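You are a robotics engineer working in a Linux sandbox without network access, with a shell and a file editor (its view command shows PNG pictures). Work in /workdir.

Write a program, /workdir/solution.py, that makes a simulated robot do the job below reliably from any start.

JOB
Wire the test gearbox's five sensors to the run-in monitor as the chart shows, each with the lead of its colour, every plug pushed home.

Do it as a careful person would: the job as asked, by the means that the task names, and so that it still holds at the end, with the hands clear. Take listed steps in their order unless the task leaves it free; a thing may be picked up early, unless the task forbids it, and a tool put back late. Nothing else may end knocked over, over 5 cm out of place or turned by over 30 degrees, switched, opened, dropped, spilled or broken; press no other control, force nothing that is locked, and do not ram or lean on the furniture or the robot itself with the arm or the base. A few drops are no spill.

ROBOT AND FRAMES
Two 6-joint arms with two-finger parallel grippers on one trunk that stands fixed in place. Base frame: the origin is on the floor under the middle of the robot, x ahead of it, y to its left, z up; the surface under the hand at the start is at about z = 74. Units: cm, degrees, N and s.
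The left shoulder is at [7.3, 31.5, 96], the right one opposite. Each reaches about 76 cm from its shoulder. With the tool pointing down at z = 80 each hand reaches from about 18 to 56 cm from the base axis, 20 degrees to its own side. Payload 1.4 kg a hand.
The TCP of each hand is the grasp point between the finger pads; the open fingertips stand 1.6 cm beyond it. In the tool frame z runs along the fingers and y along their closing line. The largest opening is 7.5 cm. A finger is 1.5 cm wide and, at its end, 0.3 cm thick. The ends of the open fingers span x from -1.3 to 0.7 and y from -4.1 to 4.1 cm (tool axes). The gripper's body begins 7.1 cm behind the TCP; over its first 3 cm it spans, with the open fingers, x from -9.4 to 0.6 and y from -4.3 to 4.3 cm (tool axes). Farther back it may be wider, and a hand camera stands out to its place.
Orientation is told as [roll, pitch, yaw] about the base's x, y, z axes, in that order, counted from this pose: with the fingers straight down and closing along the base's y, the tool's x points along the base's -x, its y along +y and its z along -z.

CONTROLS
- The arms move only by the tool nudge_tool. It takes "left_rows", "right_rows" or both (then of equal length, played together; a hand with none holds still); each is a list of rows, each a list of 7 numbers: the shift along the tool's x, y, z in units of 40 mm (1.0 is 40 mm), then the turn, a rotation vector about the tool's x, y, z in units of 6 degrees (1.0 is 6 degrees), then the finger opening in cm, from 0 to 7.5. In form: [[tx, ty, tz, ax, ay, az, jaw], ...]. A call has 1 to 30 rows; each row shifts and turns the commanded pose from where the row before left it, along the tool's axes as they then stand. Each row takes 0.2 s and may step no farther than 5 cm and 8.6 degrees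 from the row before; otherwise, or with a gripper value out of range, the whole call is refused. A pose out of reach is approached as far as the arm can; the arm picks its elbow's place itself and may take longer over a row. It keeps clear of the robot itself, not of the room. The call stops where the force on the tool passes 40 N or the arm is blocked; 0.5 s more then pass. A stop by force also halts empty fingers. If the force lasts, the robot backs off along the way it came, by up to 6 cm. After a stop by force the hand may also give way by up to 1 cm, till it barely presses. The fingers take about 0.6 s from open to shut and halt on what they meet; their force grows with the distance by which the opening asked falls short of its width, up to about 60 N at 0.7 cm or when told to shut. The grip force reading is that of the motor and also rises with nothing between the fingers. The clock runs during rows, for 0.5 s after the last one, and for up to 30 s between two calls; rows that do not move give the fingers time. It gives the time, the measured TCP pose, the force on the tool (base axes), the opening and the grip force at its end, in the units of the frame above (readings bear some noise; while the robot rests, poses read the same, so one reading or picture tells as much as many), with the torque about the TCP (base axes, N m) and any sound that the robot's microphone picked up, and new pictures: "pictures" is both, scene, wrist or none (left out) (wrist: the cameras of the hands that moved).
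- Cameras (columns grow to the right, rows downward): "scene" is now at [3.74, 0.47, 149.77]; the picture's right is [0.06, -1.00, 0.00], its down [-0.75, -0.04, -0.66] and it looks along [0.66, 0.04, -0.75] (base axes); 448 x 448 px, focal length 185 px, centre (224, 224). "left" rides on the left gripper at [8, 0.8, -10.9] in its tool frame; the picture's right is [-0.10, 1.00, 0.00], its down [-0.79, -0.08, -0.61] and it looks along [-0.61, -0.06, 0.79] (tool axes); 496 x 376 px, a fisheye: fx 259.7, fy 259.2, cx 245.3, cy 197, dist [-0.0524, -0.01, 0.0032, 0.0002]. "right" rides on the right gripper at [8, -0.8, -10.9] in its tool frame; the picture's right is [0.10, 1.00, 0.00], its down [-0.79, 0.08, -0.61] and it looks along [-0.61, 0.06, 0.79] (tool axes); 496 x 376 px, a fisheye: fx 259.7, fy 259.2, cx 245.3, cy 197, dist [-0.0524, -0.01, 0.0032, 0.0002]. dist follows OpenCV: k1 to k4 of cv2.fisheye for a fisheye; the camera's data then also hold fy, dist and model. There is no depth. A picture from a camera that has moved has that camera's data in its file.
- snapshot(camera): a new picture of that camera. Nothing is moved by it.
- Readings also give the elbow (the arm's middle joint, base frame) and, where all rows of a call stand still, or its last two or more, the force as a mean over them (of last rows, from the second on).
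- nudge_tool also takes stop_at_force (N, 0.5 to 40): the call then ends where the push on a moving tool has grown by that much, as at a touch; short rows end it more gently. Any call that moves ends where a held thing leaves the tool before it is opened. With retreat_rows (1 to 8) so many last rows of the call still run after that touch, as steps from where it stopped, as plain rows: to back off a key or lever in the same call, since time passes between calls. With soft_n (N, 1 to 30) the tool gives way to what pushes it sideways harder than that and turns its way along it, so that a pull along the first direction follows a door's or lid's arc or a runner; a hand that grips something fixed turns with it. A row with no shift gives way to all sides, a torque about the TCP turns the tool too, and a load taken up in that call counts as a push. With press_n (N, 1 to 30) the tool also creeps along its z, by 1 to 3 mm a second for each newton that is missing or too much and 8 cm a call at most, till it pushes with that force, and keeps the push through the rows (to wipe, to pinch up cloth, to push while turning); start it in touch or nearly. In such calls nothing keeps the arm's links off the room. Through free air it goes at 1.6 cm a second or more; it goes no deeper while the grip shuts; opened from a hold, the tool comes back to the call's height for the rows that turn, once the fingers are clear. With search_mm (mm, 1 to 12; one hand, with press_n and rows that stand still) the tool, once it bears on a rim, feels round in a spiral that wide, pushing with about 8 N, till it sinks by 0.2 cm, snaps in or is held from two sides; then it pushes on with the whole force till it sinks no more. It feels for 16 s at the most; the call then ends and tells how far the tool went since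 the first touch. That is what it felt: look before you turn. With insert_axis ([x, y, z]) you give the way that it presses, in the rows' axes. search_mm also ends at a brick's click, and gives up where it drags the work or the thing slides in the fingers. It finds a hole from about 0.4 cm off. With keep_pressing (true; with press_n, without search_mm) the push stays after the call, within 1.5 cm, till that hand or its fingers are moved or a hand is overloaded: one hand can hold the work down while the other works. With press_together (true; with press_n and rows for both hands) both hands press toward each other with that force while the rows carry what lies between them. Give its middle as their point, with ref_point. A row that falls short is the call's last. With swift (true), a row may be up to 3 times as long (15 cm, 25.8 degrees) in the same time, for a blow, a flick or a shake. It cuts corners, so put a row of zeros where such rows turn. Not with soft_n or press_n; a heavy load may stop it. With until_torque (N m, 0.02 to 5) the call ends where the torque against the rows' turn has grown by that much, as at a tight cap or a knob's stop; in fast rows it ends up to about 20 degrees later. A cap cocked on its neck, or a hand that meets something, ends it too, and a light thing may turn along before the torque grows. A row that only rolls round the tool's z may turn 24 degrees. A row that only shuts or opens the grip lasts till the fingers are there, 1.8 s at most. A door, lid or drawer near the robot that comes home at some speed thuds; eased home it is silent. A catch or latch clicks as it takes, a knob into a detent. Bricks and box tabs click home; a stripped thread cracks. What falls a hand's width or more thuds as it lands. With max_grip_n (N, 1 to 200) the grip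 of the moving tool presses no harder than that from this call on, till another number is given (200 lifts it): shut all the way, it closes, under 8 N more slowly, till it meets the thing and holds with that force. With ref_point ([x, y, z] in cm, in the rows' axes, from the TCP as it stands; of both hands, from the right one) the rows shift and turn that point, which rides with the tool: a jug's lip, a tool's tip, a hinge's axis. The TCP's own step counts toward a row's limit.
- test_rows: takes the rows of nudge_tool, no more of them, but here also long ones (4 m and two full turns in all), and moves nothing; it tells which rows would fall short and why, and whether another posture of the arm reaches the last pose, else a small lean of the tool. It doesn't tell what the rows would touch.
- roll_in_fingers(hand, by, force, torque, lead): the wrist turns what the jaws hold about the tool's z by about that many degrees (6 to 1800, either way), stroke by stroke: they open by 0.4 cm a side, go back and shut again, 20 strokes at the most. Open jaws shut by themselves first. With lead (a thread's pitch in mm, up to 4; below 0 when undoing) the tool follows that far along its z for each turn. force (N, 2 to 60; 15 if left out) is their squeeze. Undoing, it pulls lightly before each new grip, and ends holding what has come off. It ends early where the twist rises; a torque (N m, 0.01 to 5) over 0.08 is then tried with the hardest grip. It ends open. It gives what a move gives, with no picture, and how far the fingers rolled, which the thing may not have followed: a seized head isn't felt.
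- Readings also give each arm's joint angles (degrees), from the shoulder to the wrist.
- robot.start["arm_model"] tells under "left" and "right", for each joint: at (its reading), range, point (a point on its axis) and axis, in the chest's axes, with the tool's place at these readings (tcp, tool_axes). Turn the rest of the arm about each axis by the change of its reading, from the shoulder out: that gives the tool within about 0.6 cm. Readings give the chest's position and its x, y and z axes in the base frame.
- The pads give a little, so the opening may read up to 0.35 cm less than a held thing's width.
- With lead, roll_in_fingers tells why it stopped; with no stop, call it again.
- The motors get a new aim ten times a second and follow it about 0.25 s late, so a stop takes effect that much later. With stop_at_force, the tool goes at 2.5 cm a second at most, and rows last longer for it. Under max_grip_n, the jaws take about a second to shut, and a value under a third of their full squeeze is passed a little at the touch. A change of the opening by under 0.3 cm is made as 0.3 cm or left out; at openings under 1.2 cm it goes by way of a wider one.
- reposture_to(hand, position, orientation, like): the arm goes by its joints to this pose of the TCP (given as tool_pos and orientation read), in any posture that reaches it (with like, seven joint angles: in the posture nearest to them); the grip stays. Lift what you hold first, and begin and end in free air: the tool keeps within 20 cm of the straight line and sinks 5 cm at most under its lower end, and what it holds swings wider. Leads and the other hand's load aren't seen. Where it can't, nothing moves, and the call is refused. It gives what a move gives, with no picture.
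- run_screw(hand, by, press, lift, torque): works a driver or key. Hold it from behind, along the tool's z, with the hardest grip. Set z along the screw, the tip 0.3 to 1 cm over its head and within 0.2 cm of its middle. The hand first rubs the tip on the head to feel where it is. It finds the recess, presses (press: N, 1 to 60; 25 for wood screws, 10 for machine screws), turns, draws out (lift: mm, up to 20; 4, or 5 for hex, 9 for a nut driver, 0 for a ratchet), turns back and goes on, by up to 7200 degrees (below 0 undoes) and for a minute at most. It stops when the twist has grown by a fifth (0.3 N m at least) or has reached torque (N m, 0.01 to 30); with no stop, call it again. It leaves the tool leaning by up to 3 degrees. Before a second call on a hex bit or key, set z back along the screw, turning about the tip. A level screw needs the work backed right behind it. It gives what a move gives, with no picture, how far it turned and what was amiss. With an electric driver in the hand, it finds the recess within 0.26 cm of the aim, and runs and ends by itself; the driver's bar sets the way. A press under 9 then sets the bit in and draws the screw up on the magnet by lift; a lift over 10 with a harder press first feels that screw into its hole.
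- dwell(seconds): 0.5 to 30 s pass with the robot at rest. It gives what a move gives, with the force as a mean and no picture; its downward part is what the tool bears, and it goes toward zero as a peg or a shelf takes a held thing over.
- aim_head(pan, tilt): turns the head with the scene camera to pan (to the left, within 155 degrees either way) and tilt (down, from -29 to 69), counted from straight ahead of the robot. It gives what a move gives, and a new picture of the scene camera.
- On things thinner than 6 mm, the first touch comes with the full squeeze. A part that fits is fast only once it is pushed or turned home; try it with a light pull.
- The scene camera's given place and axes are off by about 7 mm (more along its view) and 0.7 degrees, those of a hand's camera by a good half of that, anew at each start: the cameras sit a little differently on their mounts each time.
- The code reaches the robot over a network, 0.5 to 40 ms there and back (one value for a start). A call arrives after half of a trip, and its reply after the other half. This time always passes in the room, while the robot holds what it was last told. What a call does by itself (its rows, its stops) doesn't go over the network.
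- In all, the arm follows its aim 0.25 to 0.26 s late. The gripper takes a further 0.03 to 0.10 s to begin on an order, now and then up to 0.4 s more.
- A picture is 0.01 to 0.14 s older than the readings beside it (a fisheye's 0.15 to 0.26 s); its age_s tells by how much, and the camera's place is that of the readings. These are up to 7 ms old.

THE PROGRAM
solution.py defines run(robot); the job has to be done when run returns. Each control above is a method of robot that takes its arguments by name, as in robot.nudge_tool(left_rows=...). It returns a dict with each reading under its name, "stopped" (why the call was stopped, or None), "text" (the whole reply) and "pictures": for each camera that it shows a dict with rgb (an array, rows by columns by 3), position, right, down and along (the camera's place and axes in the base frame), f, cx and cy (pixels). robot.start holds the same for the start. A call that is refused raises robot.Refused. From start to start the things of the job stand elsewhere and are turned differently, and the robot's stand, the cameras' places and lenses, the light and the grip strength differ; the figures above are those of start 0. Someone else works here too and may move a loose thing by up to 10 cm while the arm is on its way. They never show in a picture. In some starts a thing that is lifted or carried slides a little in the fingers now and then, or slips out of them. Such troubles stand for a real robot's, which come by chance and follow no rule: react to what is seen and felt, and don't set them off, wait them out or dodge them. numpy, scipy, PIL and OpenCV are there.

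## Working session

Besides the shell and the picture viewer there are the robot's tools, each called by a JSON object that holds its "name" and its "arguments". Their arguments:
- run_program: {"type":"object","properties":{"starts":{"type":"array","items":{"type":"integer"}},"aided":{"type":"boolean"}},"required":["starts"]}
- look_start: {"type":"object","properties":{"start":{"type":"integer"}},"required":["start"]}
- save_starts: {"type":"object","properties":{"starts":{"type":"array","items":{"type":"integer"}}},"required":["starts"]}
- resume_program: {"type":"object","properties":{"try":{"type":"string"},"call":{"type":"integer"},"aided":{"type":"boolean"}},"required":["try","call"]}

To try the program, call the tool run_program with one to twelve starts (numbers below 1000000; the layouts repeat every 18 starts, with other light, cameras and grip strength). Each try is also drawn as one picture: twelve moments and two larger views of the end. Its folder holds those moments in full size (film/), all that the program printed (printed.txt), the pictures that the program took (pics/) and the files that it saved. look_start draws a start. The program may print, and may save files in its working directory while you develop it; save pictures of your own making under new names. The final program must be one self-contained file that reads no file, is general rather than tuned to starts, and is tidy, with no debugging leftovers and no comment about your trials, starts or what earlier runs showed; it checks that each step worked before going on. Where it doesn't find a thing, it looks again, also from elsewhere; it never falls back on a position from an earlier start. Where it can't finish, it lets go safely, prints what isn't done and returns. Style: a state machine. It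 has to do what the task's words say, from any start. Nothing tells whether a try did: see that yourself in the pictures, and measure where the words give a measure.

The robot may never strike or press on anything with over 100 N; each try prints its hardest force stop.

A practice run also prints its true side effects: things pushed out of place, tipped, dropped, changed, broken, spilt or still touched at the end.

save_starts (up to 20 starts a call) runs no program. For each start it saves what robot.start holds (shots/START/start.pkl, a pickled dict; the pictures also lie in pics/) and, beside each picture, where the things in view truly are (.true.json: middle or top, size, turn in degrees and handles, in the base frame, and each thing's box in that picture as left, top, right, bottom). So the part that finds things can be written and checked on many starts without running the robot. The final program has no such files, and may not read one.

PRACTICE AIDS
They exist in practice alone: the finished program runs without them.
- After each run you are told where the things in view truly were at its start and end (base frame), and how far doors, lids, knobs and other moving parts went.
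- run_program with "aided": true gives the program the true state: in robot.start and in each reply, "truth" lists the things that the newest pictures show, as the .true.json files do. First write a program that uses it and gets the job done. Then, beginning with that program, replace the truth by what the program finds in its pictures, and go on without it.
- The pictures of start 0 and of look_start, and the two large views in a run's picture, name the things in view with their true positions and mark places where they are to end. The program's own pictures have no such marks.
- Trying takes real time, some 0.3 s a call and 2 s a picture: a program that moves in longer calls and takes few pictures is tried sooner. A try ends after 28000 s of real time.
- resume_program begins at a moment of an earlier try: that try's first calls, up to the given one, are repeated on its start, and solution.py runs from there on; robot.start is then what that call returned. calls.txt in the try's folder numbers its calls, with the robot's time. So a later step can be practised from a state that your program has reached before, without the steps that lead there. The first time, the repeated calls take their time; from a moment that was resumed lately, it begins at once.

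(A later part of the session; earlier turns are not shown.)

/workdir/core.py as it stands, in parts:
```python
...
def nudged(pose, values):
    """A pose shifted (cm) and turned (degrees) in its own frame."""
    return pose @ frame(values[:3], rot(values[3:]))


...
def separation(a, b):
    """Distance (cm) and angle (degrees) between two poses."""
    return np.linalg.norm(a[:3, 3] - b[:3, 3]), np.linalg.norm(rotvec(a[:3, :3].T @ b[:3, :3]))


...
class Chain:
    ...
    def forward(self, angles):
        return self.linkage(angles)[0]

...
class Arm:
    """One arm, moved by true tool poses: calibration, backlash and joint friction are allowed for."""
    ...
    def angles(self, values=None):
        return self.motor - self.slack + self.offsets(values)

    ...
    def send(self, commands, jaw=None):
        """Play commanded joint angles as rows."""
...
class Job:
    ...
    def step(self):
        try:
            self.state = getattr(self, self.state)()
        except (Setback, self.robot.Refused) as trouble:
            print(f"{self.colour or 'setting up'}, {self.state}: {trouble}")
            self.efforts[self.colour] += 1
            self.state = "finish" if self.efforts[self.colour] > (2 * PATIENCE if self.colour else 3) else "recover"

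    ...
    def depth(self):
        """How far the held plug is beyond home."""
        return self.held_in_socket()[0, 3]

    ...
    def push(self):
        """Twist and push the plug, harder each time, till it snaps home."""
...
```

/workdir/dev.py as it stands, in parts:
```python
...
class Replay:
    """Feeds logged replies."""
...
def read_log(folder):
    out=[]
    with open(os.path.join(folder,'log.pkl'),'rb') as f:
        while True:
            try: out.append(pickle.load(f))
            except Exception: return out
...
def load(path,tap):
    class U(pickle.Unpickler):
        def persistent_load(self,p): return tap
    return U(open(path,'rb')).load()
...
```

```bash
cd /workdir; grep -hE "pushed|push:|seat |entered" runs/031_start6/dev.txt | cut -c1-175
```

```text
102 entered 0.99 [0.02 0.19] [-18.5   0.   10.2]
105 !! yellow, push: stopped in row 13 (left hand): the arm was blocked; the commanded pose is now the measured one
110 seat 0 [3,2,1] -0.06 0.71 0.98  T [48.0, 27.8, 79.0]/0/90 [33.9, -2.8, 74.7]/45/90
131 entered 1.17 [0.27 0.19] [-10.2   7.4   3.8]
134 pushed 13.00 0.27 [0.28 0.36] [-10.6  -6.2   0.3] snap
139 seat 7 [6,5,8,4,9] 0.01 0.97 1.00  T [48.0, 27.8, 79.0]/0/90 [48.0, -13.4, 79.0]/-245/90
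181 entered 1.14 [ 0.14 -0.05] [-9.6  2.2  3.4]
184 pushed 13.00 -0.75 [0.17 0.21] [-14.   -2.4   3.8] 
185 !! white, push: stopped in row 15 (left hand): the arm was blocked; the commanded pose is now the measured one
190 seat 4 [5,6,3,2,1] -0.88 0.89 0.91  T [32.8, 48.5, 74.7]/33/86 [47.1, 6.0, 79.0]/0/91
193 seat 4 [2,1,3,5,6] -0.94 0.93 0.91  T [32.8, 48.5, 74.7]/33/86 [47.1, 6.0, 79.0]/0/91
196 !! white, push: stopped in row 16 (left hand): the arm was blocked; the commanded pose is now the measured one
201 seat 4 [2,1,3,5,6] -0.07 0.90 0.92  T [32.8, 48.5, 74.7]/33/86 [48.0, 6.0, 79.0]/0/91
221 entered 0.17 [-0.66 -0.16] [-13.4   8.4   3. ]
231 entered 0.08 [-0.6  -0.11] [-10.4   4.6   2.9]
241 entered 1.13 [0.18 0.09] [-10.6   8.7   1.5]
244 !! white, push: stopped in row 11 (left hand): the arm was blocked; the commanded pose is now the measured one
249 seat 9 [8,6,5] -1.14 0.88 0.88  T [46.8, -23.8, 79.0]/0/90 [48.0, 6.0, 79.0]/0/90
254 seat 9 [6,8] -1.17 0.98 0.95  T [46.8, -23.8, 79.0]/0/90 [48.0, 6.0, 79.0]/0/90
257 pushed 13.00 0.35 [0.14 0.2 ] [-11.    0.1  -1.9] snap
262 seat 9 [6,5,8] -0.09 0.98 0.93  T [48.0, -23.8, 79.0]/-195/91 [48.0, 6.0, 79.0]/0/90
306 entered 1.18 [ 0.13 -0.04] [-12.7   1.3   6.5]
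309 pushed 13.00 -0.53 [-0.04  0.2 ] [-15.7  -0.3   6.6] 
310 !! red, push: stopped in row 13 (left hand): the arm was blocked; the commanded pose is now the measured one
315 seat 1 [2,3] 0.06 0.91 0.97  T [48.0, 22.6, 79.0]/-180/91 [46.5, 42.2, 75.0]/-81/95
337 entered 0.92 [0.27 0.01] [-9.1  2.4  4.4]
340 pushed 13.00 -0.53 [0.33 0.32] [-11.9  -4.7   3.2] 
341 !! red, push: stopped in row 15 (left hand): the arm was blocked; the commanded pose is now the measured one
346 seat 6 [5,3,8] -0.10 0.94 1.00  T [48.0, 22.6, 79.0]/-180/91 [48.0, -8.2, 79.0]/-23/91
388 entered 1.31 [0.24 0.16] [-9.7  3.7  2.7]
391 pushed 13.00 -0.65 [0.25 0.35] [-13.5  -4.1   0.6] 
392 !! green, push: stopped in row 15 (left hand): the arm was blocked; the commanded pose is now the measured one
397 seat 5 [3,2,8] -0.09 0.93 0.99  T [43.1, 36.7, 75.0]/-67/90 [48.0, -3.0, 79.0]/0/90
464 seat 5 [8,3,2] -0.17 0.93 0.99  T [36.2, 40.1, 75.0]/-47/90 [48.0, -3.0, 79.0]/0/90
479 entered 1.06 [0.04 0.05] [-9.  -4.3  2.6]
482 pushed 13.00 -0.81 [0.04 0.21] [-17.9  -7.1   2.8] 
483 pushed 17.00 0.26 [0.11 0.31] [-19.4  -6.6   0.5] snap
488 seat 3 [5,2] -0.11 0.86 1.00  T [34.5, -37.2, 74.7]/-123/90 [48.0, 11.6, 79.0]/0/91
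525 seat 3 [2,5] -0.16 0.80 0.98  T [34.1, -40.0, 74.8]/-127/89 [48.0, 11.6, 79.0]/0/91
543 entered 1.39 [0.24 0.14] [-7.3  3.3  2.6]
546 pushed 13.00 -0.09 [0.26 0.35] [-11.1  -3.7   0.1] snap
551 seat 5 [3,2,8] -0.13 0.92 0.99  T [45.6, 40.3, 74.8]/-79/90 [48.0, -3.0, 79.0]/0/91
592 entered 1.41 [0.14 0.06] [-8.9  2.8  2.5]
595 !! green, push: stopped in row 15 (left hand): the arm was blocked; the commanded pose is now the measured one
600 seat 3 [2] -0.17 0.83 0.98  T [48.0, 11.6, 79.0]/-180/90 [48.0, -3.0, 79.0]/0/90
644 entered 1.08 [-0.03  0.14] [-9.6 -4.3  4.1]
647 pushed 13.00 0.18 [0.   0.32] [-15.5  -6.4   0.6] snap
652 seat 2 [] 0.13 0.81 0.99  T [48.0, 17.2, 79.0]/0/90 [42.0, -13.3, 74.7]/-202/90
688 entered 0.10 [ 0.71 -1.17] [-11.7  -1.8   3.8]
698 entered 0.30 [ 0.11 -0.1 ] [-18.9  -2.5  12.7]
708 entered 0.17 [ 0.32 -1.03] [-11.   -0.1   4.1]
718 entered 0.31 [ 0.1 -0.1] [-19.3  -2.5  11.6]
721 pushed 13.00 -1.92 [ 0.18 -0.92] [-22.   -1.4   6.5] 
722 pushed 17.00 -1.80 [ 0.22 -0.87] [-24.8  -2.3   5.5] 
723 !! blue, push: stopped in row 13 (right hand): the arm was blocked; the commanded pose is now the measured one
728 seat 8 [] -1.11 0.45 0.68  T [48.0, 17.2, 79.0]/0/90 [45.7, -18.6, 78.7]/-180/97
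731 seat 8 [] -1.23 0.50 0.72  T [48.0, 17.2, 79.0]/0/90 [45.7, -18.6, 78.7]/-180/97
734 pushed 13.00 -0.75 [0.1  0.06] [-19.8  -2.3   7.2] 
735 pushed 17.00 -0.62 [0.13 0.15] [-20.6  -2.2   4.7] 
736 !! blue, push: stopped in row 13 (right hand): the arm was blocked; the commanded pose is now the measured one
741 seat 8 [] -0.55 0.39 0.60  T [48.0, 17.2, 79.0]/0/90 [45.8, -18.5, 78.8]/-184/95
744 seat 8 [] -1.58 0.51 0.83  T [48.0, 17.2, 79.0]/0/90 [45.8, -18.5, 78.8]/-184/95
749 pushed 13.00 -1.06 [0.09 0.05] [-22.3  -2.7   9.8] 
750 pushed 17.00 -0.93 [0.13 0.14] [-22.6  -2.6   6.3] 
751 pushed 20.00 -0.79 [0.12 0.2 ] [-25.7  -2.6   7.1] 
752 !! blue, push: stopped in row 11 (right hand): the arm was blocked; the commanded pose is now the measured one
757 seat 8 [] -2.10 0.94 0.97  T [48.0, 17.2, 79.0]/0/90 [46.0, -18.6, 78.9]/-181/91
760 seat 8 [] -2.08 0.92 0.98  T [48.0, 17.2, 79.0]/0/90 [46.0, -18.6, 78.9]/-181/91
765 pushed 13.00 -0.28 [0.05 0.23] [-16.   -2.2   4.6] 
766 !! blue, push: stopped in row 14 (right hand): the arm was blocked; the commanded pose is now the measured one
771 seat 8 [] -0.27 0.90 0.98  T [48.0, 17.2, 79.0]/0/90 [48.0, -18.6, 79.0]/-180/91
774 seat 9 [] -0.28 1.00 0.95  T [48.0, -23.8, 79.0]/-185/90 [48.0, 6.0, 79.0]/0/90
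777 seat 8 [] -0.23 0.87 0.98  T [48.0, 17.2, 79.0]/0/90 [48.0, -18.6, 79.0]/-180/91
780 seat 7 [] -0.24 0.98 0.98  T [48.0, 27.8, 79.0]/1/90 [48.0, -13.4, 79.0]/-158/90
783 seat 6 [] -0.23 0.90 0.99  T [48.0, 22.6, 79.0]/-180/90 [48.0, -8.2, 79.0]/-2/90
786 seat 5 [] -0.25 0.94 0.99  T [48.0, 11.6, 79.0]/-180/90 [48.0, -3.0, 79.0]/0/90
791 seat 4 [] -0.23 0.83 0.92  T [48.0, -23.8, 79.0]/-185/90 [48.0, 6.0, 79.0]/0/90
794 seat 3 [] 0.06 0.84 1.00  T [48.0, 11.6, 79.0]/-180/90 [48.0, -3.0, 79.0]/0/90
797 seat 2 [] 0.04 0.78 0.98  T [48.0, 17.2, 79.0]/0/90 [48.0, -18.6, 79.0]/-180/91
800 seat 1 [] -0.03 0.83 0.96  T [48.0, 22.6, 79.0]/-180/90 [48.0, -8.2, 79.0]/-2/90
803 seat 0 [] -0.15 0.77 0.98  T [48.0, 27.8, 79.0]/1/90 [48.0, -13.4, 79.0]/-158/90
```

```bash
cd /workdir && cat an6.py; grep -hE "pushed|push:|seat |entered" runs/031_start0/dev.txt | cut -c1-160 | sed -n 1,200p
```

```text
import sys; sys.path[:0]=['/workdir','/workdir/exp']
from core import *
import core
from dev import *
import glob
run,first,last=sys.argv[1],int(sys.argv[2]),int(sys.argv[3])
cks=sorted(glob.glob(f'runs/{run}/ck/*.pkl'))
ck=[c for c in cks if int(os.path.basename(c)[:4])<=first][-1]
r=Replay(f'runs/{run}',int(os.path.basename(ck)[:4])); job=load(ck,r)
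send=Arm.send
def spy(self,commands,jaw=None):
    try: send(self,commands,jaw)
    finally:
        if r.n>=first: print(r.n,self.hand[0],job.state[:6],len(commands),'m',self.motor,'c-m',self.command-self.motor,'ld',self.load,'F',self.force,[l[:150] for l in notes(self) if l.strip()])
    if r.n>=last: sys.exit()
Arm.send=spy
while job.state: job.step()
103 entered 0.56 [ 0.21 -1.32] [-5.2  1.1 -2.7]
113 entered 1.30 [0.   0.09] [-13.5  -0.9   7. ]
116 pushed 13.00 -0.24 [-0.08  0.33] [-15.4  -0.5   4.2] snap
121 seat 0 [1,2,3] -0.21 0.82 0.98  T [40.0, -0.9, 74.9]/-15/90 [48.0, 27.8, 79.0]/-180/91
140 entered 1.67 [0.1  0.28] [-8.6  7.1  1.8]
143 pushed 13.00 0.14 [0.14 0.42] [-9.2 -7.   0.8] snap
148 seat 7 [5,6,4,8,9] -0.06 0.98 1.00  T [48.0, -13.4, 79.0]/27/90 [48.0, 27.8, 79.0]/-180/91
192 entered 1.04 [ 0.03 -0.01] [-13.4   3.8   5. ]
195 pushed 13.00 -0.91 [0.13 0.21] [-16.   -2.4   5.3] 
196 !! white, push: stopped in row 15 (left hand): the arm was blocked; the commanded pose is now the measured one
201 seat 4 [6,5,3,2,1] -0.59 0.88 0.97  T [47.5, 6.0, 79.0]/-180/91 [34.5, 45.4, 74.7]/42/90
204 seat 4 [1,2,3,5,6] -0.60 0.91 0.97  T [47.5, 6.0, 79.0]/-180/91 [34.5, 45.4, 74.7]/42/90
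207 !! white, push: stopped in row 16 (left hand): the arm was blocked; the commanded pose is now the measured one
212 seat 4 [3,2,1,5,6] -0.06 0.87 0.96  T [48.0, 6.0, 79.0]/-180/91 [34.5, 45.4, 74.7]/42/90
234 entered 0.77 [-0.27  0.13] [-11.3   7.2   1.8]
244 entered 1.49 [-0.02  0.23] [-7.2  4.   3.1]
254 entered 1.40 [-0.02  0.28] [-9.5  6.3  1.2]
264 entered 1.50 [0.   0.44] [-3.1 -5.1  0.4]
274 entered 1.45 [0.02 0.21] [-9.4  5.8  2.4]
284 entered 1.54 [0.07 0.28] [-9.1  4.3  2.1]
294 entered 1.52 [0.06 0.29] [-10.9   7.1   1.8]
304 entered 0.77 [-0.68  0.25] [-4.  -2.7  0.2]
332 entered 1.74 [0.13 0.22] [-7.9  6.2  1.3]
342 entered 0.98 [-0.02  0.2 ] [-8.9  4.2  2.5]
345 !! white, push: stopped in row 13 (left hand): the arm was blocked; the commanded pose is now the measured one
350 seat 9 [6,5,8] -1.17 0.97 0.98  T [48.0, 6.0, 79.0]/-180/90 [46.8, -23.8, 79.0]/-1/90
355 seat 9 [8,6] -1.18 1.00 0.98  T [48.0, 6.0, 79.0]/-180/90 [46.8, -23.8, 79.0]/-1/90
550 entered 1.33 [-0.22  0.1 ] [-11.1  -8.    2.6]
553 pushed 13.00 -0.64 [-0.4   0.08] [-18.2  -7.8   2.9] 
554 pushed 17.00 0.46 [-0.48  0.11] [-18.6  -8.1   0. ] snap
559 seat 2 [3,1,5] -0.02 0.85 1.00  T [48.0, 17.2, 79.0]/1/90 [28.4, -27.6, 74.8]/-167/90
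585 entered 1.60 [0.09 0.1 ] [-4.4  1.8  1.6]
588 !! blue, push: stopped in row 15 (left hand): the arm was blocked; the commanded pose is now the measured one
593 seat 8 [6,5] -0.20 0.89 1.00  T [48.0, 17.2, 79.0]/0/90 [47.8, -18.6, 79.0]/-176/91
636 entered 1.08 [-0.01 -0.08] [-15.6   1.    8.2]
639 !! red, push: stopped in row 9 (left hand): the force on the tool passed its limit at 46 N (the readings are from after the stop); the commanded pose is now
644 seat 1 [3] -1.98 0.46 0.88  T [46.2, 47.1, 74.7]/-25/82 [45.8, 22.7, 78.8]/0/95
647 seat 1 [3] -1.97 0.47 0.89  T [46.2, 47.1, 74.7]/-25/82 [45.8, 22.7, 78.8]/0/95
650 !! red, push: stopped in row 10 (left hand): the force on the tool passed its limit at 43 N (the readings are from after the stop); the commanded pose is no
655 seat 1 [3] -2.39 0.79 0.96  T [46.2, 47.0, 74.7]/-24/82 [45.8, 22.7, 78.8]/4/95
658 seat 1 [3] -2.13 0.39 0.91  T [46.2, 47.0, 74.7]/-24/82 [45.8, 22.7, 78.8]/4/95
662 pushed 13.00 -1.65 [ 0.42 -0.01] [-23.    1.3  11.6] 
663 !! red, push: stopped in row 8 (left hand): the force on the tool passed its limit at 44 N (the readings are from after the stop); the commanded pose is now
668 seat 1 [3] -2.52 0.99 0.98  T [46.6, 45.3, 74.8]/-122/90 [45.9, 22.6, 78.8]/-183/95
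671 seat 1 [3] -2.51 1.00 0.97  T [46.6, 45.3, 74.8]/-122/90 [45.9, 22.6, 78.8]/-183/95
674 !! red, push: stopped in row 9 (left hand): the force on the tool passed its limit at 43 N (the readings are from after the stop); the commanded pose is now
679 seat 1 [3] -2.46 0.93 0.96  T [46.6, 45.3, 74.8]/-122/90 [45.9, 22.6, 78.8]/-181/95
682 seat 1 [3] -2.47 0.98 0.97  T [46.6, 45.3, 74.8]/-122/90 [45.9, 22.6, 78.8]/-181/95
685 !! red, push: stopped in row 8 (left hand): the force on the tool passed its limit at 44 N (the readings are from after the stop); the commanded pose is now
690 seat 1 [3] -2.38 0.94 0.95  T [46.6, 45.3, 74.8]/-122/90 [45.9, 22.6, 78.8]/-178/95
709 entered 1.77 [0.02 0.08] [-7.2  4.   0.7]
712 !! red, push: stopped in row 15 (left hand): the arm was blocked; the commanded pose is now the measured one
717 seat 6 [5,3] -0.09 0.94 1.00  T [48.0, -8.2, 79.0]/-180/90 [45.9, 22.6, 78.8]/-178/95
758 entered 1.66 [0.06 0.09] [-7.1  3.   1.7]
761 !! green, push: stopped in row 12 (left hand): the force on the tool passed its limit at 40 N (the readings are from after the stop); the commanded pose is 
766 seat 5 [3] -0.40 0.99 1.00  T [47.6, -3.0, 79.0]/0/90 [48.5, 40.4, 74.7]/59/90
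771 seat 5 [3] -0.36 0.97 1.00  T [47.6, -3.0, 79.0]/0/90 [48.5, 40.4, 74.7]/59/90
775 pushed 13.00 0.21 [-0.16  0.12] [-13.7  -4.6   0.2] snap
780 seat 5 [3] -0.10 0.95 0.99  T [48.0, -3.0, 79.0]/0/91 [48.5, 40.4, 74.7]/61/90
800 entered 1.19 [0.12 0.1 ] [-11.8   2.7   6.2]
803 pushed 13.00 -1.48 [0.17 0.19] [-20.9  -1.6   8.4] 
804 !! green, push: stopped in row 15 (left hand): the arm was blocked; the commanded pose is now the measured one
809 seat 3 [] -1.23 0.96 0.98  T [48.0, -3.0, 79.0]/0/90 [46.8, 11.6, 79.0]/-18/91
812 seat 3 [] -1.25 0.96 0.98  T [48.0, -3.0, 79.0]/0/90 [46.8, 11.6, 79.0]/-18/91
815 !! green, push: stopped in row 16 (left hand): the arm was blocked; the commanded pose is now the measured one
820 seat 3 [] -0.37 0.80 0.99  T [48.0, -3.0, 79.0]/0/90 [48.0, 11.6, 79.0]/-7/91
823 seat 0 [] -0.40 0.90 0.98  T [48.0, -13.4, 79.0]/18/90 [48.0, 27.8, 79.0]/-180/90
826 seat 1 [] -0.82 0.09 0.02  T [48.0, -8.2, 79.0]/-180/91 [44.1, 24.3, 75.1]/-124/97
849 entered 1.69 [ 0.12 -0.08] [-7.7 -0.1  1.8]
852 !! red, push: stopped in row 14 (left hand): the arm was blocked; the commanded pose is now the measured one
857 seat 1 [] -0.16 0.95 0.99  T [48.0, -8.2, 79.0]/-180/91 [48.0, 22.6, 79.0]/-180/90
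860 seat 2 [] -0.21 0.74 0.99  T [48.0, 17.2, 79.0]/0/90 [47.8, -18.6, 79.0]/-178/90
863 seat 3 [] -0.23 0.84 0.99  T [48.0, -3.0, 79.0]/0/90 [48.0, 11.6, 79.0]/-6/91
866 seat 4 [] -0.26 0.86 0.97  T [48.0, 6.0, 79.0]/-180/91 [46.8, -23.8, 79.0]/-1/91
871 seat 5 [] -0.05 0.93 1.00  T [48.0, -3.0, 79.0]/0/90 [48.0, 11.6, 79.0]/-6/91
874 seat 6 [] 0.01 0.95 0.99  T [48.0, -8.2, 79.0]/-180/91 [48.0, 22.6, 79.0]/-180/90
877 seat 7 [] -0.03 0.99 0.99  T [48.0, -13.4, 79.0]/18/90 [48.0, 27.8, 79.0]/-180/90
880 seat 8 [] -0.13 0.92 1.00  T [48.0, 17.2, 79.0]/0/90 [47.8, -18.6, 79.0]/-178/90
883 seat 9 [] -1.40 1.00 0.98  T [48.0, 6.0, 79.0]/-180/91 [46.8, -23.8, 79.0]/-1/91
886 seat 9 [] -1.40 1.00 0.98  T [48.0, 6.0, 79.0]/-180/91 [46.8, -23.8, 79.0]/-1/91
889 pushed 13.00 -0.09 [0.05 0.29] [-14.5  -1.4   1.1] 
890 !! white, push: stopped in row 12 (right hand): the arm was blocked; the commanded pose is now the measured one
895 seat 9 [] -0.20 0.94 0.95  T [48.0, 6.0, 79.0]/-180/91 [48.0, -23.8, 79.0]/-1/91
```

```bash
cd /workdir && cat > an8.py <<'E'
import sys; sys.path[:0]=['/workdir','/workdir/exp']
from core import *
import core,re,glob
from dev import *
for run in sys.argv[1:]:
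  L={e[0]:e for e in read_log(f'runs/{run}')}
  for ck in sorted(glob.glob(f'runs/{run}/ck/*_push.pkl')):
    r=Replay.__new__(Replay); r.log=L; r.n=int(os.path.basename(ck)[:4]); r.truth=None
    job=load(ck,r); send=Arm.send
    def spy(self,commands,jaw=None):
        p=self.chain.forward(self.command); t0=self.reading
        try: send(self,commands,jaw)
        finally:
            rows=L[r.n][2][self.hand+'_rows']; st=self.reply['stopped']; k=int(re.search(r'row (\d+)',st).group(1)) if st and 'row' in st else len(rows)
            D=[]
            for row in rows:
                p=nudged(p,np.r_[np.array(row[:3])*4,np.array(row[3:6])*6]); D.append(p)
            d=D[k-1]; f=lambda a:'%.1f/%.0f'%separation(a,self.reading)
            print(run[4:],r.n,self.hand[0],job.socket,f'{k}/{len(rows)}',(st or '')[31:52],'lag',f(d),'end',f(D[-1]),'F',self.force,'dep %.2f'%job.depth(),self.reply.get('heard') or '', ' '.join(f(q) for q in D[max(0,k-4):k]) if st else '')
    Arm.send=spy; core.print=lambda *a:None
    try: job.push()
    except EOFError: pass
    Arm.send=send
E
python an8.py 031_start0 031_start6 031_start4 | cut -c1-170
```

```text
start0 116 l 0 13/13  lag 11.7/23 end 11.7/23 F [-15.4  -0.5   4.2] dep -0.24 snap 
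start0 117 l 0 7/7  lag 0.6/2 end 0.6/2 F [-7.5 -0.4 10. ] dep -0.59  
start0 143 l 7 15/15  lag 9.6/19 end 9.6/19 F [-9.2 -7.   0.8] dep 0.14 snap 
start0 144 l 7 7/7  lag 1.6/4 end 1.6/4 F [ 0.8 -4.9 -0.5] dep -0.08  
start0 195 l 4 15/15  lag 10.9/23 end 10.9/23 F [-16.   -2.4   5.3] dep -0.91  
start0 196 l 4 15/15 the arm was blocked;  lag 13.8/29 end 13.8/29 F [-0.6  0.3  2.3] dep -0.76  13.8/29 13.8/29 13.8/29 13.8/29
start0 207 l 4 16/16 the arm was blocked;  lag 10.0/21 end 10.0/21 F [-2.1  0.9  3.2] dep -0.05 snap 10.0/21 10.0/21 10.0/21 10.0/21
start0 345 l 9 13/21 the arm was blocked;  lag 35.9/59 end 35.7/61 F [ 0.4 -1.   3.9] dep -1.89  22.9/37 27.2/44 31.5/52 35.9/59
start0 553 r 2 16/16  lag 8.5/17 end 8.5/17 F [-18.2  -7.8   2.9] dep -0.64  
start0 554 r 2 16/16  lag 10.4/21 end 10.4/21 F [-18.6  -8.1   0. ] dep 0.46 snap 
start0 555 r 2 7/7  lag 1.3/2 end 1.3/2 F [-2.7 -5.6  0.9] dep 0.06  
start0 588 l 8 15/15 the arm was blocked;  lag 11.0/19 end 11.0/19 F [-0.7  0.4  2.2] dep -0.45  11.0/19 11.0/19 11.0/19 11.0/19
start0 639 l 1 9/13 he force on the tool  lag 11.4/22 end 12.4/24 F [-1.2 -0.1  2.5] dep -1.89  11.1/23 11.1/23 11.6/22 11.4/22
start0 650 l 1 10/14 the force on the tool lag 11.7/23 end 12.7/25 F [-1.4 -2.4  3.6] dep -1.86  11.4/24 11.4/24 11.9/23 11.7/23
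start0 662 l 1 14/14  lag 12.5/25 end 12.5/25 F [-23.    1.3  11.6] dep -1.65  
start0 663 l 1 8/13 he force on the tool  lag 15.3/30 end 16.2/33 F [-2.5  0.2  3.3] dep -1.98  15.3/31 14.9/31 14.9/31 15.3/30
start0 674 l 1 9/14 he force on the tool  lag 12.5/23 end 13.3/26 F [-0.2  1.7  1.1] dep -2.41  11.6/23 13.4/27 13.4/27 12.5/23
start0 685 l 1 8/14 he force on the tool  lag 11.8/25 end 13.2/26 F [1.2 1.2 0.1] dep -2.37  9.2/19 9.9/20 11.8/25 11.8/25
start0 712 l 6 15/15 the arm was blocked;  lag 10.1/20 end 10.1/20 F [-1.7  0.2  1.2] dep -0.15 snap 10.1/20 10.1/20 10.1/20 10.1/20
start0 761 l 5 12/15 the force on the tool lag 10.5/21 end 10.5/21 F [-2.4  2.3  1.9] dep -0.63  8.7/18 8.3/17 9.4/19 10.5/21
start0 775 r 5 16/16  lag 7.9/16 end 7.9/16 F [-13.7  -4.6   0.2] dep 0.21 snap 
start0 776 r 5 7/7  lag 0.4/2 end 0.4/2 F [-2.3 -1.4 -0.3] dep -0.04  
start0 803 l 3 15/15  lag 11.7/25 end 11.7/25 F [-20.9  -1.6   8.4] dep -1.48  
start0 804 l 3 15/15 the arm was blocked;  lag 14.7/31 end 14.7/31 F [-3.  -0.8  2.3] dep -1.22  14.7/31 14.7/31 14.7/31 14.7/31
start0 815 l 3 16/16 the arm was blocked;  lag 10.5/22 end 10.5/22 F [-1.9 -0.2  3.6] dep -0.07 snap 10.5/22 10.5/22 10.5/22 10.5/22
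start0 852 l 1 14/14 the arm was blocked;  lag 12.0/24 end 12.0/24 F [-1.5 -1.2  3.3] dep -0.15 snap 12.0/24 12.0/24 12.0/24 12.0/24
start0 889 r 9 14/14  lag 10.5/20 end 10.5/20 F [-14.5  -1.4   1.1] dep -0.09  
start0 890 r 9 12/12  the arm was blocked; lag 13.9/27 end 13.9/27 F [-2.3  1.1  3.3] dep -0.17 snap 13.9/27 13.9/27 13.9/27 13.9/27
start6 105 l 0 13/13 the arm was blocked;  lag 12.1/23 end 12.1/23 F [-1.  -0.7  2.5] dep -0.26 snap 12.1/23 12.1/23 12.1/23 12.1/23
start6 134 l 7 15/15  lag 9.3/18 end 9.3/18 F [-10.6  -6.2   0.3] dep 0.27 snap 
start6 135 l 7 6/6  lag 1.6/2 end 1.6/2 F [ 1.3 -3.7 -0.3] dep -0.01  
start6 184 l 4 15/15  lag 10.2/22 end 10.2/22 F [-14.   -2.4   3.8] dep -0.75  
start6 185 l 4 15/15 the arm was blocked;  lag 13.2/28 end 13.2/28 F [-0.6  0.1  2.3] dep -0.85  13.2/28 13.2/28 13.2/28 13.2/28
start6 196 l 4 16/16 the arm was blocked;  lag 9.9/21 end 9.9/21 F [-1.2  0.   2.8] dep -0.04 snap 9.9/21 9.9/21 9.9/21 9.9/21
start6 244 l 9 11/20 the arm was blocked;  lag 36.4/59 end 36.0/57 F [-1.5  3.6  0.1] dep -1.39  23.2/38 27.5/45 32.0/52 36.4/59
start6 257 r 9 14/14  lag 10.4/19 end 10.4/19 F [-11.    0.1  -1.9] dep 0.35 snap 
start6 258 r 9 7/7  lag 0.5/1 end 0.5/1 F [ 6.2 -0.2 -4. ] dep 0.04  
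start6 309 l 1 13/13  lag 11.6/23 end 11.6/23 F [-15.7  -0.3   6.6] dep -0.53  
start6 310 l 1 13/13 the arm was blocked;  lag 14.8/29 end 14.8/29 F [ 0.5 -1.2  1.9] dep -0.13 snap 14.8/29 14.8/29 14.8/29 14.8/29
start6 340 l 6 15/15  lag 9.9/20 end 9.9/20 F [-11.9  -4.7   3.2] dep -0.53  
start6 341 l 6 15/15 the arm was blocked;  lag 12.7/25 end 12.7/25 F [-0.7 -1.9  1.9] dep -0.33 snap 12.7/25 12.7/25 12.7/25 12.7/25
start6 391 l 5 15/15  lag 10.0/21 end 10.0/21 F [-13.5  -4.1   0.6] dep -0.65  
start6 392 l 5 15/15 the arm was blocked;  lag 12.4/25 end 12.4/25 F [ 0.  -0.2  1.3] dep -0.07 snap 12.4/25 12.4/25 12.4/25 12.4/25
start6 482 r 3 16/16  lag 8.1/17 end 8.1/17 F [-17.9  -7.1   2.8] dep -0.81  
start6 483 r 3 15/15  lag 9.7/20 end 9.7/20 F [-19.4  -6.6   0.5] dep 0.26 snap 
start6 484 r 3 7/7  lag 0.9/2 end 0.9/2 F [-3.5 -6.1  0.9] dep -0.24  
start6 546 l 5 15/15  lag 9.0/19 end 9.0/19 F [-11.1  -3.7   0.1] dep -0.09 snap 
start6 547 l 5 7/7  lag 1.4/2 end 1.4/2 F [-4.6 -0.3  7.4] dep -0.20  
start6 595 l 3 15/15 the arm was blocked;  lag 11.0/22 end 11.0/22 F [-1.7  0.   2.5] dep 0.05 snap 11.0/22 11.0/22 11.0/22 11.0/22
start6 647 r 2 16/16  lag 8.0/16 end 8.0/16 F [-15.5  -6.4   0.6] dep 0.18 snap 
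start6 648 r 2 7/7  lag 1.4/2 end 1.4/2 F [-3.4 -5.8  2.2] dep -0.20  
start6 721 r 8 15/15  lag 12.3/23 end 12.3/23 F [-22.   -1.4   6.5] dep -1.92  
start6 722 r 8 13/13  lag 15.4/30 end 15.4/30 F [-24.8  -2.3   5.5] dep -1.80  
start6 723 r 8 13/13  the arm was blocked; lag 18.2/36 end 18.2/36 F [-1.9 -0.5  1.8] dep -2.17  18.2/36 18.2/36 18.2/36 18.2/36
start6 734 r 8 15/15  lag 10.7/21 end 10.7/21 F [-19.8  -2.3   7.2] dep -0.75  
start6 735 r 8 14/14  lag 13.7/27 end 13.7/27 F [-20.6  -2.2   4.7] dep -0.62  
start6 736 r 8 13/13  the arm was blocked; lag 16.3/32 end 16.3/32 F [-1.3  0.8  2.4] dep -0.88  16.3/32 16.3/32 16.3/32 16.3/32
start6 749 r 8 15/15  lag 11.0/21 end 11.0/21 F [-22.3  -2.7   9.8] dep -1.06  
start6 750 r 8 13/13  lag 14.0/28 end 14.0/28 F [-22.6  -2.6   6.3] dep -0.93  
start6 751 r 8 13/13  lag 16.2/32 end 16.2/32 F [-25.7  -2.6   7.1] dep -0.79  
start6 752 r 8 11/13  the arm was blocked; lag 18.8/37 end 18.8/37 F [ 2.6 -0.3 -3.1] dep -1.15  19.9/40 20.2/42 18.8/37 18.8/37
start6 765 r 8 16/16  lag 10.3/20 end 10.3/20 F [-16.   -2.2   4.6] dep -0.28  
start6 766 r 8 14/14  the arm was blocked; lag 13.3/26 end 13.3/26 F [-2.4  0.   3.9] dep 0.08 snap 13.3/26 13.3/26 13.3/26 13.3/26
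start4 101 l 0 12/12 the arm was blocked;  lag 12.6/23 end 12.6/23 F [-2.2 -0.2  2.6] dep -0.34 snap 12.6/23 12.6/23 12.6/23 12.6/23
start4 129 l 7 16/16 the arm was blocked;  lag 10.7/22 end 10.7/22 F [0.2 0.  0.6] dep -0.90  10.7/22 10.7/22 10.7/22 10.7/22
start4 142 r 7 16/16  lag 8.8/17 end 8.8/17 F [-14.3  -3.8  -0.6] dep 0.15 snap 
start4 143 r 7 7/7  lag 1.0/1 end 1.0/1 F [-4.3 -3.4  2.3] dep -0.10  
start4 191 r 2 16/21  the arm was blocked; lag 33.3/58 end 32.8/59 F [ 0.4 -0.7 -2.8] dep -0.60  19.8/35 24.2/42 28.7/50 33.3/58
start4 204 l 2 14/14 the arm was blocked;  lag 11.4/22 end 11.4/22 F [-2.1 -0.4  3.4] dep 0.10 snap 11.4/22 11.4/22 11.4/22 11.4/22
start4 235 l 8 15/15  lag 10.3/20 end 10.3/20 F [-12.6  -5.9   2.4] dep -1.12  
start4 236 l 8 16/16 the arm was blocked;  lag 12.8/25 end 12.8/25 F [-0.5 -0.4  0.5] dep -0.83  12.8/25 12.8/25 12.8/25 12.8/25
start4 249 r 8 16/16  lag 9.4/18 end 9.4/18 F [-14.2  -2.9   0.2] dep 0.22 snap 
start4 250 r 8 7/7  lag 0.9/2 end 0.9/2 F [-3.6 -2.4  1.9] dep -0.05  
start4 299 l 5 15/15  lag 9.8/21 end 9.8/21 F [-11.3  -3.6   1.3] dep -0.15 snap 
start4 300 l 5 7/7  lag 1.1/3 end 1.1/3 F [ 0.9 -2.3  0.6] dep -0.41  
start4 326 l 3 15/15 the arm was blocked;  lag 11.1/23 end 11.1/23 F [-3.3 -0.7  3.5] dep -0.19 snap 11.1/23 11.1/23 11.1/23 11.1/23
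start4 375 l 6 15/15  lag 9.5/20 end 9.5/20 F [-11.3  -3.9   1.1] dep -0.17 snap 
start4 376 l 6 7/7  lag 1.4/2 end 1.4/2 F [-4.1 -0.4  8.1] dep -0.32  
start4 415 l 1 13/13  lag 12.4/24 end 12.4/24 F [-22.9   0.   10.6] dep -1.24  
start4 416 l 1 6/12 he force on the tool  lag 15.9/31 end 15.9/31 F [-0.8  0.   3.5] dep -1.42  13.3/27 15.1/29 15.9/31 15.9/31
start4 428 l 1 14/14 the arm was blocked;  lag 11.8/22 end 11.8/22 F [-1.7  0.2  3.3] dep -0.05  11.8/22 11.8/22 11.8/22 11.8/22
start4 439 l 1 14/14 the arm was blocked;  lag 11.7/23 end 11.7/23 F [-2.7 -1.1  3.2] dep -0.02 snap 11.7/23 11.7/23 11.7/23 11.7/23
start4 554 r 4 16/16  lag 9.9/21 end 9.9/21 F [-21.8  -8.3   4.4] dep -2.42  
start4 555 r 4 15/15  lag 12.3/26 end 12.3/26 F [-26.1  -8.2   4.8] dep -2.26  
start4 556 r 4 10/10  lag 1.9/3 end 1.9/3 F [ 2.9  4.2 -0.6] dep -5.07  
start4 610 r 4 15/15  lag 9.6/20 end 9.6/20 F [-21.5  -9.    4.7] dep -2.26  
start4 611 r 4 15/15  lag 12.1/26 end 12.1/26 F [-25.3  -9.    4.3] dep -2.11  
start4 612 r 4 10/10  lag 1.8/3 end 1.8/3 F [ 3.   4.1 -0.3] dep -5.08  
start4 791 r 4 15/15  lag 6.5/13 end 6.5/13 F [-15.5  -5.5   0.5] dep 0.98  
start4 792 r 4 10/10  lag 1.8/3 end 1.8/3 F [ 3.4  4.9 -1. ] dep -5.08  
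start4 810 r 4 15/15  lag 9.8/21 end 9.8/21 F [-21.9  -8.1   4.4] dep -2.40  
start4 811 r 4 15/15  lag 12.3/26 end 12.3/26 F [-25.9  -7.9   3.3] dep -2.30  
start4 812 r 4 10/10  lag 1.8/3 end 1.8/3 F [ 3.   3.7 -0.9] dep -5.01  
```

```bash
cd /workdir && cat > an9.py <<'E'
import sys; sys.path[:0]=['/workdir','/workdir/exp']
from core import *
import core,re,glob
from dev import *
run,n=sys.argv[1],int(sys.argv[2])
ck=[c for c in sorted(glob.glob(f'runs/{run}/ck/*.pkl')) if int(os.path.basename(c)[:4])<n][-1]
r=Replay(f'runs/{run}',int(os.path.basename(ck)[:4])); job=load(ck,r)
F=Arm.follow; S=Arm.send
def follow(self,path,jaw=None,loads=None):
    if r.n+1==n:
        print('now',self.angles(),'lim',self.chain.low,self.chain.high)
        for i,p in enumerate(path): print(p,loads and loads[i])
    F(self,path,jaw,loads)
Arm.follow=follow
while r.n<n: job.step()
E
python an9.py 031_start0 345; python an9.py 031_start4 191;  grep -n "" runs/031_start0/dev.txt | sed -n '/^[0-9]*:22[0-9] /,/^[0-9]*:25[0-9] /p' | cut -c1-200
```

```text
now [ 58.53  73.43  36.63  31.73 114.    55.56] lim [-148.  -88.    2.  -88.    2. -118.] [173. 118. 175.  88. 178. 118.]
[ 58.37  73.78  36.9   30.52 114.52  56.33] [-2.22 -0.38 -0.55 -3.85  4.56  0.01]
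[ 58.48  84.74  13.75  44.61 115.85  55.27] [-2.91 -0.5  -0.57 -5.12  5.9   0.02]
[ 58.53  92.06   2.    52.42 116.98  53.66] [-3.5  -0.7  -0.66 -6.52  7.24  0.  ]
[ 57.37  92.85   2.    50.13 113.89  55.49] [-4.21 -0.88 -0.82 -7.96  8.8   0.06]
[ 56.24 118.     2.    88.   110.94  57.39] [-2.54 -2.19 -1.53 -9.19 11.73 -0.11]
[ 56.24 118.     2.    88.   110.94  57.38] [-2.54 -2.19 -1.53 -9.19 11.73 -0.11]
[ 57.13 118.     2.    88.   114.05  55.7 ] [-2.52 -2.13 -1.48 -8.88 11.91 -0.24]
[ 57.87 118.     2.    88.   116.67  54.47] [-2.51 -2.07 -1.44 -8.62 12.01 -0.34]
[ 57.14 118.     2.    88.   114.07  55.72] [-2.52 -2.13 -1.48 -8.88 11.91 -0.24]
[ 57.14 118.     2.    88.   114.06  55.71] [-2.52 -2.13 -1.48 -8.88 11.91 -0.24]
white, push: stopped in row 13 (left hand): the arm was blocked; the commanded pose is now the measured one
now [ 58.58  69.93  45.8   23.58 117.02  53.76] lim [-148.  -88.    2.  -88.    2. -118.] [173. 118. 175.  88. 178. 118.]
[ 58.44  70.06  46.71  21.47 117.3   54.33] [-2.17 -0.39 -0.6  -3.74  4.24  0.01]
[ 57.7   68.18  51.65  16.22 115.57  55.  ] [-2.85 -0.52 -0.82 -4.87  5.6   0.01]
[ 56.97  66.75  55.81  11.34 113.84  55.75] [-3.52 -0.66 -1.06 -5.97  7.    0.01]
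[ 57.55  72.42  42.03  23.45 116.71  53.59] [-4.19 -0.77 -1.13 -7.37  8.11  0.01]
[ 58.13  88.17   8.37  45.03 119.61  51.49] [-4.84 -0.88 -0.93 -8.74  9.17  0.01]
[ 58.13  88.17   8.37  45.03 119.61  51.49] [-4.84 -0.88 -0.93 -8.74  9.17  0.01]
[ 57.4  118.     2.    88.   117.05  54.05] [-2.45 -2.14 -1.48 -8.89 11.87 -0.29]
[ 56.68 118.     2.    88.   114.48  55.69] [-2.47 -2.19 -1.53 -9.16 11.76 -0.18]
[ 57.39 118.     2.    88.   117.04  54.03] [-2.45 -2.14 -1.48 -8.89 11.87 -0.29]
[ 57.4  118.     2.    88.   117.04  54.05] [-2.45 -2.14 -1.48 -8.89 11.87 -0.29]
blue, push: stopped in row 16 (right hand): the arm was blocked; the commanded pose is now the measured one
96:221 low <33.4,44.7,74.59,26> 1.94 0.97  T [48.0, 6.0, 79.0]/-180/91 [34.5, 45.4, 74.7]/42/90
97:224 gripping [-0.47 -0.28 -0.16] [-4.4 -4.3  9. ]
98:225 gripped 1.40 True True
99:228 rehearsed -2.31 [-0.19 -1.03]
100:231 held [6,9] 1.40 0.84 [ 0.23 -0.06 -0.14] -3.89 -2.00 [ 0.04 -1.36]  T [48.0, 6.0, 79.0]/-180/91 [42.6, -23.7, 77.5]/-176/91
101:232 rehearsed -0.96 [0.18 0.19]
102:233 at mouth 0.19 [-0.    0.54] [-4.5  6.3  0.5]
103:234 entered 0.77 [-0.27  0.13] [-11.3   7.2   1.8]
104:236 held [5,6,8,9] 1.40 0.84 [ 0.03 -0.01 -0.03] -0.28 0.36 [-0.5  -0.07]  T [48.0, 6.0, 79.0]/-180/91 [45.0, -24.1, 78.9]/-191/87
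105:238 rehearsed -2.13 [ 0.08 -1.1 ]
106:241 held [9,6,5] 1.40 0.78 [ 0.03 -0.01 -0.01] 0.33 -2.19 [-0.38 -1.34]  T [48.0, 6.0, 79.0]/-180/91 [42.4, -24.1, 77.7]/-188/88
107:242 rehearsed -1.07 [ 0.29 -0.01]
108:243 at mouth 0.15 [-0.02  0.63] [-4.4  6.8  0. ]
109:244 entered 1.49 [-0.02  0.23] [-7.2  4.   3.1]
110:246 held [6,5,8] 1.40 0.79 [0.03 0.   0.11] -9.94 1.45 [0.22 0.72]  T [48.0, 6.0, 79.0]/-180/91 [46.0, -23.7, 79.1]/-188/88
111:248 rehearsed -2.00 [ 0.17 -1.16]
112:251 held [6,5,9] 1.40 0.79 [ 0.03 -0.   -0.01] -0.41 -2.11 [-0.44 -1.16]  T [48.0, 6.0, 79.0]/-180/90 [42.5, -24.2, 77.8]/-186/88
```

```bash
cd /workdir && awk '$1>=358 && $1<=545' runs/031_start0/dev.txt | cut -c1-190 | head -70
```

```text
358 !! white, push_again: the fingers did not get the plug
360 lead blue [[1.36,red],[1.16,blue],[1.70,green]]
363 survey -11.00 -39.71 {blue:[<36.2,-43.3,74.75,161>,<34.7,-47.8,74.75,161>]}
366 hover <34.8,-48.1,74.75,160> 0.76 0.00 False 45.00 right
366 above <34.3,-47.9,74.92,162> -2.47 0.89
369 low <34.5,-47.8,74.66,161> 0.16 0.83  T [35.9, -41.8, 74.7]/-198/90 [34.4, -46.4, 74.7]/-198/90
372 gripping [-0.37  0.18 -0.05] [-5.6  3.2  9.4]
373 gripped 1.40 False False
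373 spot <48.2,-41.7,74.75,-59> None 0.19
375 hung  T [48.4, -46.0, 83.4]/-17/5 [34.2, -40.4, 134.5]/-200/35
376 over spot
377 laid  T [54.1, -42.3, 74.7]/-53/90 [30.7, -24.8, 108.2]/-167/77
380 set down  T [51.3, -36.6, 74.7]/-60/90 [36.2, 13.3, 75.2]/-235/71
383 survey 1.00 -38.00 {blue:[<49.2,-36.2,74.75,-61>]}
387 survey -11.00 15.75 {blue:[<37.9,11.8,74.75,157>]}
390 hover <39.0,11.2,74.75,153> 0.66 0.00 False 45.00 left
390 above <38.8,11.1,74.58,154> -0.45 0.51
393 low <38.4,11.4,75.14,153> -3.66 0.36  T [51.3, -36.6, 74.7]/-60/90 [36.2, 13.3, 75.2]/-235/71
395 gripping [-0.08  0.11  0.01] [-0.7 -0.6  1.1]
396 !! blue, take_plug: the fingers shut to 1.88 cm, so not on the plug alone
401 survey -10.38 15.25 {blue:[<38.3,11.9,74.75,156>]}
405 hover <40.5,11.3,74.75,152> 0.56 0.00 False 45.00 right
408 hover <39.7,11.5,74.75,152> 0.49 0.00 False 45.00 right
408 above <39.5,11.4,74.70,153> 0.55 0.51
411 low <38.5,11.9,75.72,153> -6.93 0.46  T [51.3, -36.6, 74.7]/-60/90 [36.3, 13.3, 75.2]/-237/70
412 gripping [-0.17  0.19  0.04] [-2.1 -7.7  0.4]
413 !! blue, take_plug: the fingers shut to 1.99 cm, so not on the plug alone
419 survey -10.00 15.37 {blue:[<38.2,11.9,74.75,154>]}
423 survey 1.85 -32.48 {blue:[<49.2,-36.3,74.75,-62>]}
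426 hover <40.5,11.0,74.75,151> 0.59 0.00 False 45.00 right
429 hover <39.2,11.5,74.75,147> 0.47 0.00 False 45.00 right
429 above <38.8,11.6,75.03,151> 1.52 0.53
432 low <37.8,12.0,75.98,150> -2.99 0.58  T [51.3, -36.6, 74.7]/-60/90 [36.3, 13.2, 75.2]/-241/71
433 gripping [-0.06  0.12  0.03] [-1.3 -6.1  0.1]
434 !! blue, take_plug: the fingers shut to 1.96 cm, so not on the plug alone
440 survey -10.14 15.32 {blue:[<38.2,11.7,74.75,153>]}
444 survey 1.93 -32.60 {blue:[<49.3,-36.4,74.75,-62>]}
448 hover <39.4,10.6,74.75,147> 0.60 0.00 False 45.00 left
451 hover <39.2,10.9,74.75,150> 0.59 0.00 False 45.00 left
451 above <39.0,11.3,74.76,149> 0.00 0.52
454 low <38.1,11.7,75.81,149> -7.09 0.44  T [51.3, -36.6, 74.7]/-60/90 [36.6, 13.5, 75.3]/-239/68
456 gripping [ 0.09 -0.04  0.02] [ 1.4  0.  -1.8]
457 !! blue, take_plug: the fingers shut to 1.93 cm, so not on the plug alone
462 survey -10.17 15.12 {blue:[<38.2,11.9,74.75,151>]}
466 survey 2.00 -32.67 {blue:[<49.2,-36.4,74.75,-62>]}
469 hover <40.0,11.1,74.75,147> 0.62 0.00 False 45.00 right
472 hover <40.0,11.5,74.75,147> 0.59 6.00 False 45.00 right
472 above <37.9,12.4,76.58,149> 0.41 0.76
475 low <38.1,12.2,76.22,149> 4.28 0.65  T [51.3, -36.6, 74.7]/-60/90 [36.5, 13.5, 75.3]/-239/68
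477 gripping [ 0.15 -0.04 -0.01] [-1.1 -2.8  0. ]
478 !! blue, take_plug: the fingers shut to 1.79 cm, so not on the plug alone
484 survey -10.08 15.32 {blue:[<37.6,12.1,74.75,153>]}
488 survey 1.92 -32.67 {blue:[<49.2,-36.3,74.75,-61>]}
492 hover <38.7,11.2,74.75,147> 0.63 0.00 False 45.00 left
492 above <38.4,11.2,74.66,148> -0.35 0.50
495 low <38.0,11.5,75.13,147> -3.82 0.27  T [51.3, -36.6, 74.7]/-60/90 [36.0, 13.6, 75.2]/-236/70
496 gripping [-0.14  0.2   0.03] [-0.1  0.1  1.3]
497 !! blue, take_plug: the fingers shut to 1.88 cm, so not on the plug alone
502 survey -10.70 15.57 {blue:[<37.6,11.9,74.75,151>]}
506 survey 1.93 -32.63 {blue:[<49.2,-36.3,74.75,-61>]}
509 hover <39.6,11.1,74.75,147> 0.62 0.00 False 45.00 right
512 hover <39.1,11.7,74.75,149> 0.60 6.00 False 45.00 right
512 above <37.2,12.5,76.30,149> -1.54 0.69
515 low <37.2,12.4,76.17,150> -0.47 0.55  T [51.3, -36.6, 74.7]/-60/90 [35.9, 13.5, 75.3]/-238/70
518 gripping [0.09 0.03 0.17] [-0.7  0.1  0.8]
519 gripped 1.40 False False
519 spot <44.2,-43.6,74.75,-67> None 0.12
521 hung  T [39.2, -40.3, 83.0]/-77/6 [40.6, -34.7, 134.0]/83/24
522 over spot
523 laid  T [39.8, -47.9, 74.7]/-94/90 [29.0, -25.3, 107.8]/-256/65
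```

```bash
cd /workdir && awk '$1>=343 && $1<=400' runs/031_start10/dev.txt | cut -c1-220 | head -30; python an6.py 031_start10 355 358 | cut -c1-260
```

```text
343 seat 6 [5,4,3,8,9] 0.01 0.76 0.73  T [46.8, 27.6, 79.0]/1/91 [48.0, -3.2, 79.0]/4/90
343 lead green [[1.29,blue],[0.83,green],[20.27,white]]
346 survey -4.91 32.13 {green:[<44.2,37.0,74.75,172>,<44.9,31.4,74.75,-176>]}
349 hover <45.4,37.0,74.75,172> 0.71 0.00 False 45.00 left
349 above <45.1,37.0,74.79,173> 1.78 0.63
352 low <45.1,37.0,74.63,173> 2.54 0.38  T [41.2, 38.5, 74.7]/-186/90 [42.1, 32.5, 74.7]/-176/90
353 gripping [-0.04  0.07  0.01] [-0.6  1.4  1.1]
354 gripped 1.39 False False
354 spot <39.9,44.9,74.75,81> None 0.34
356 hung  T [37.3, 32.3, 132.1]/-177/40 [45.0, 31.2, 76.7]/-270/35
357 !! green, lay_out: the hand did not get where it was sent
358 !! green, recover: the hand did not get where it was sent
360 placing None
363 set down  T [10.4, 54.8, 1.1]/-228/90 [33.5, 45.5, 0.7]/-38/90
366 survey -10.00 44.00 {}
369 survey -11.00 45.24 {}
372 survey -10.00 36.00 {}
375 survey -10.00 52.00 {}
378 survey -10.00 20.00 {}
381 survey 4.00 50.00 {}
384 survey -10.00 4.00 {}
387 survey 16.00 50.00 {}
390 survey -10.00 -12.00 {}
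395 survey -10.00 -28.00 {}
398 survey -10.00 -44.00 {}
355 l lay_ou 10 m [ -7.49 -10.58 101.62  35.91  90.19  -3.27] c-m [ 0.29 -0.43 -0.95  0.66  0.63  0.96] ld [0. 0. 0. 0. 0. 0.] F [-0.7  0.1 -1.2] []
356 l lay_ou 7 m [ -3.46 -25.98  87.67  25.74  90.18  -2.9 ] c-m [ 0.41 -0.6  -2.46 -4.87  0.67  0.57] ld [0. 0. 0. 0. 0. 0.] F [-1.   0.6 -5.7] []
357 l lay_ou 8 m [-30.27 -24.28  87.38  26.98  88.77  -3.8 ] c-m [-0.49 -0.59 -2.43 -6.57  2.08 -0.67] ld [0. 0. 0. 0. 0. 0.] F [ 0.7 -2.3 -7.4] []
green, lay_out: the hand did not get where it was sent
358 l recove 1 m [-33.33 -27.28  84.79  23.08  88.61  -3.43] c-m [ 0.12  1.03  0.62  6.96 -3.1   1.08] ld [0. 0. 0. 0. 0. 0.] F [ 0.5 -1.1 -2.9] []
```

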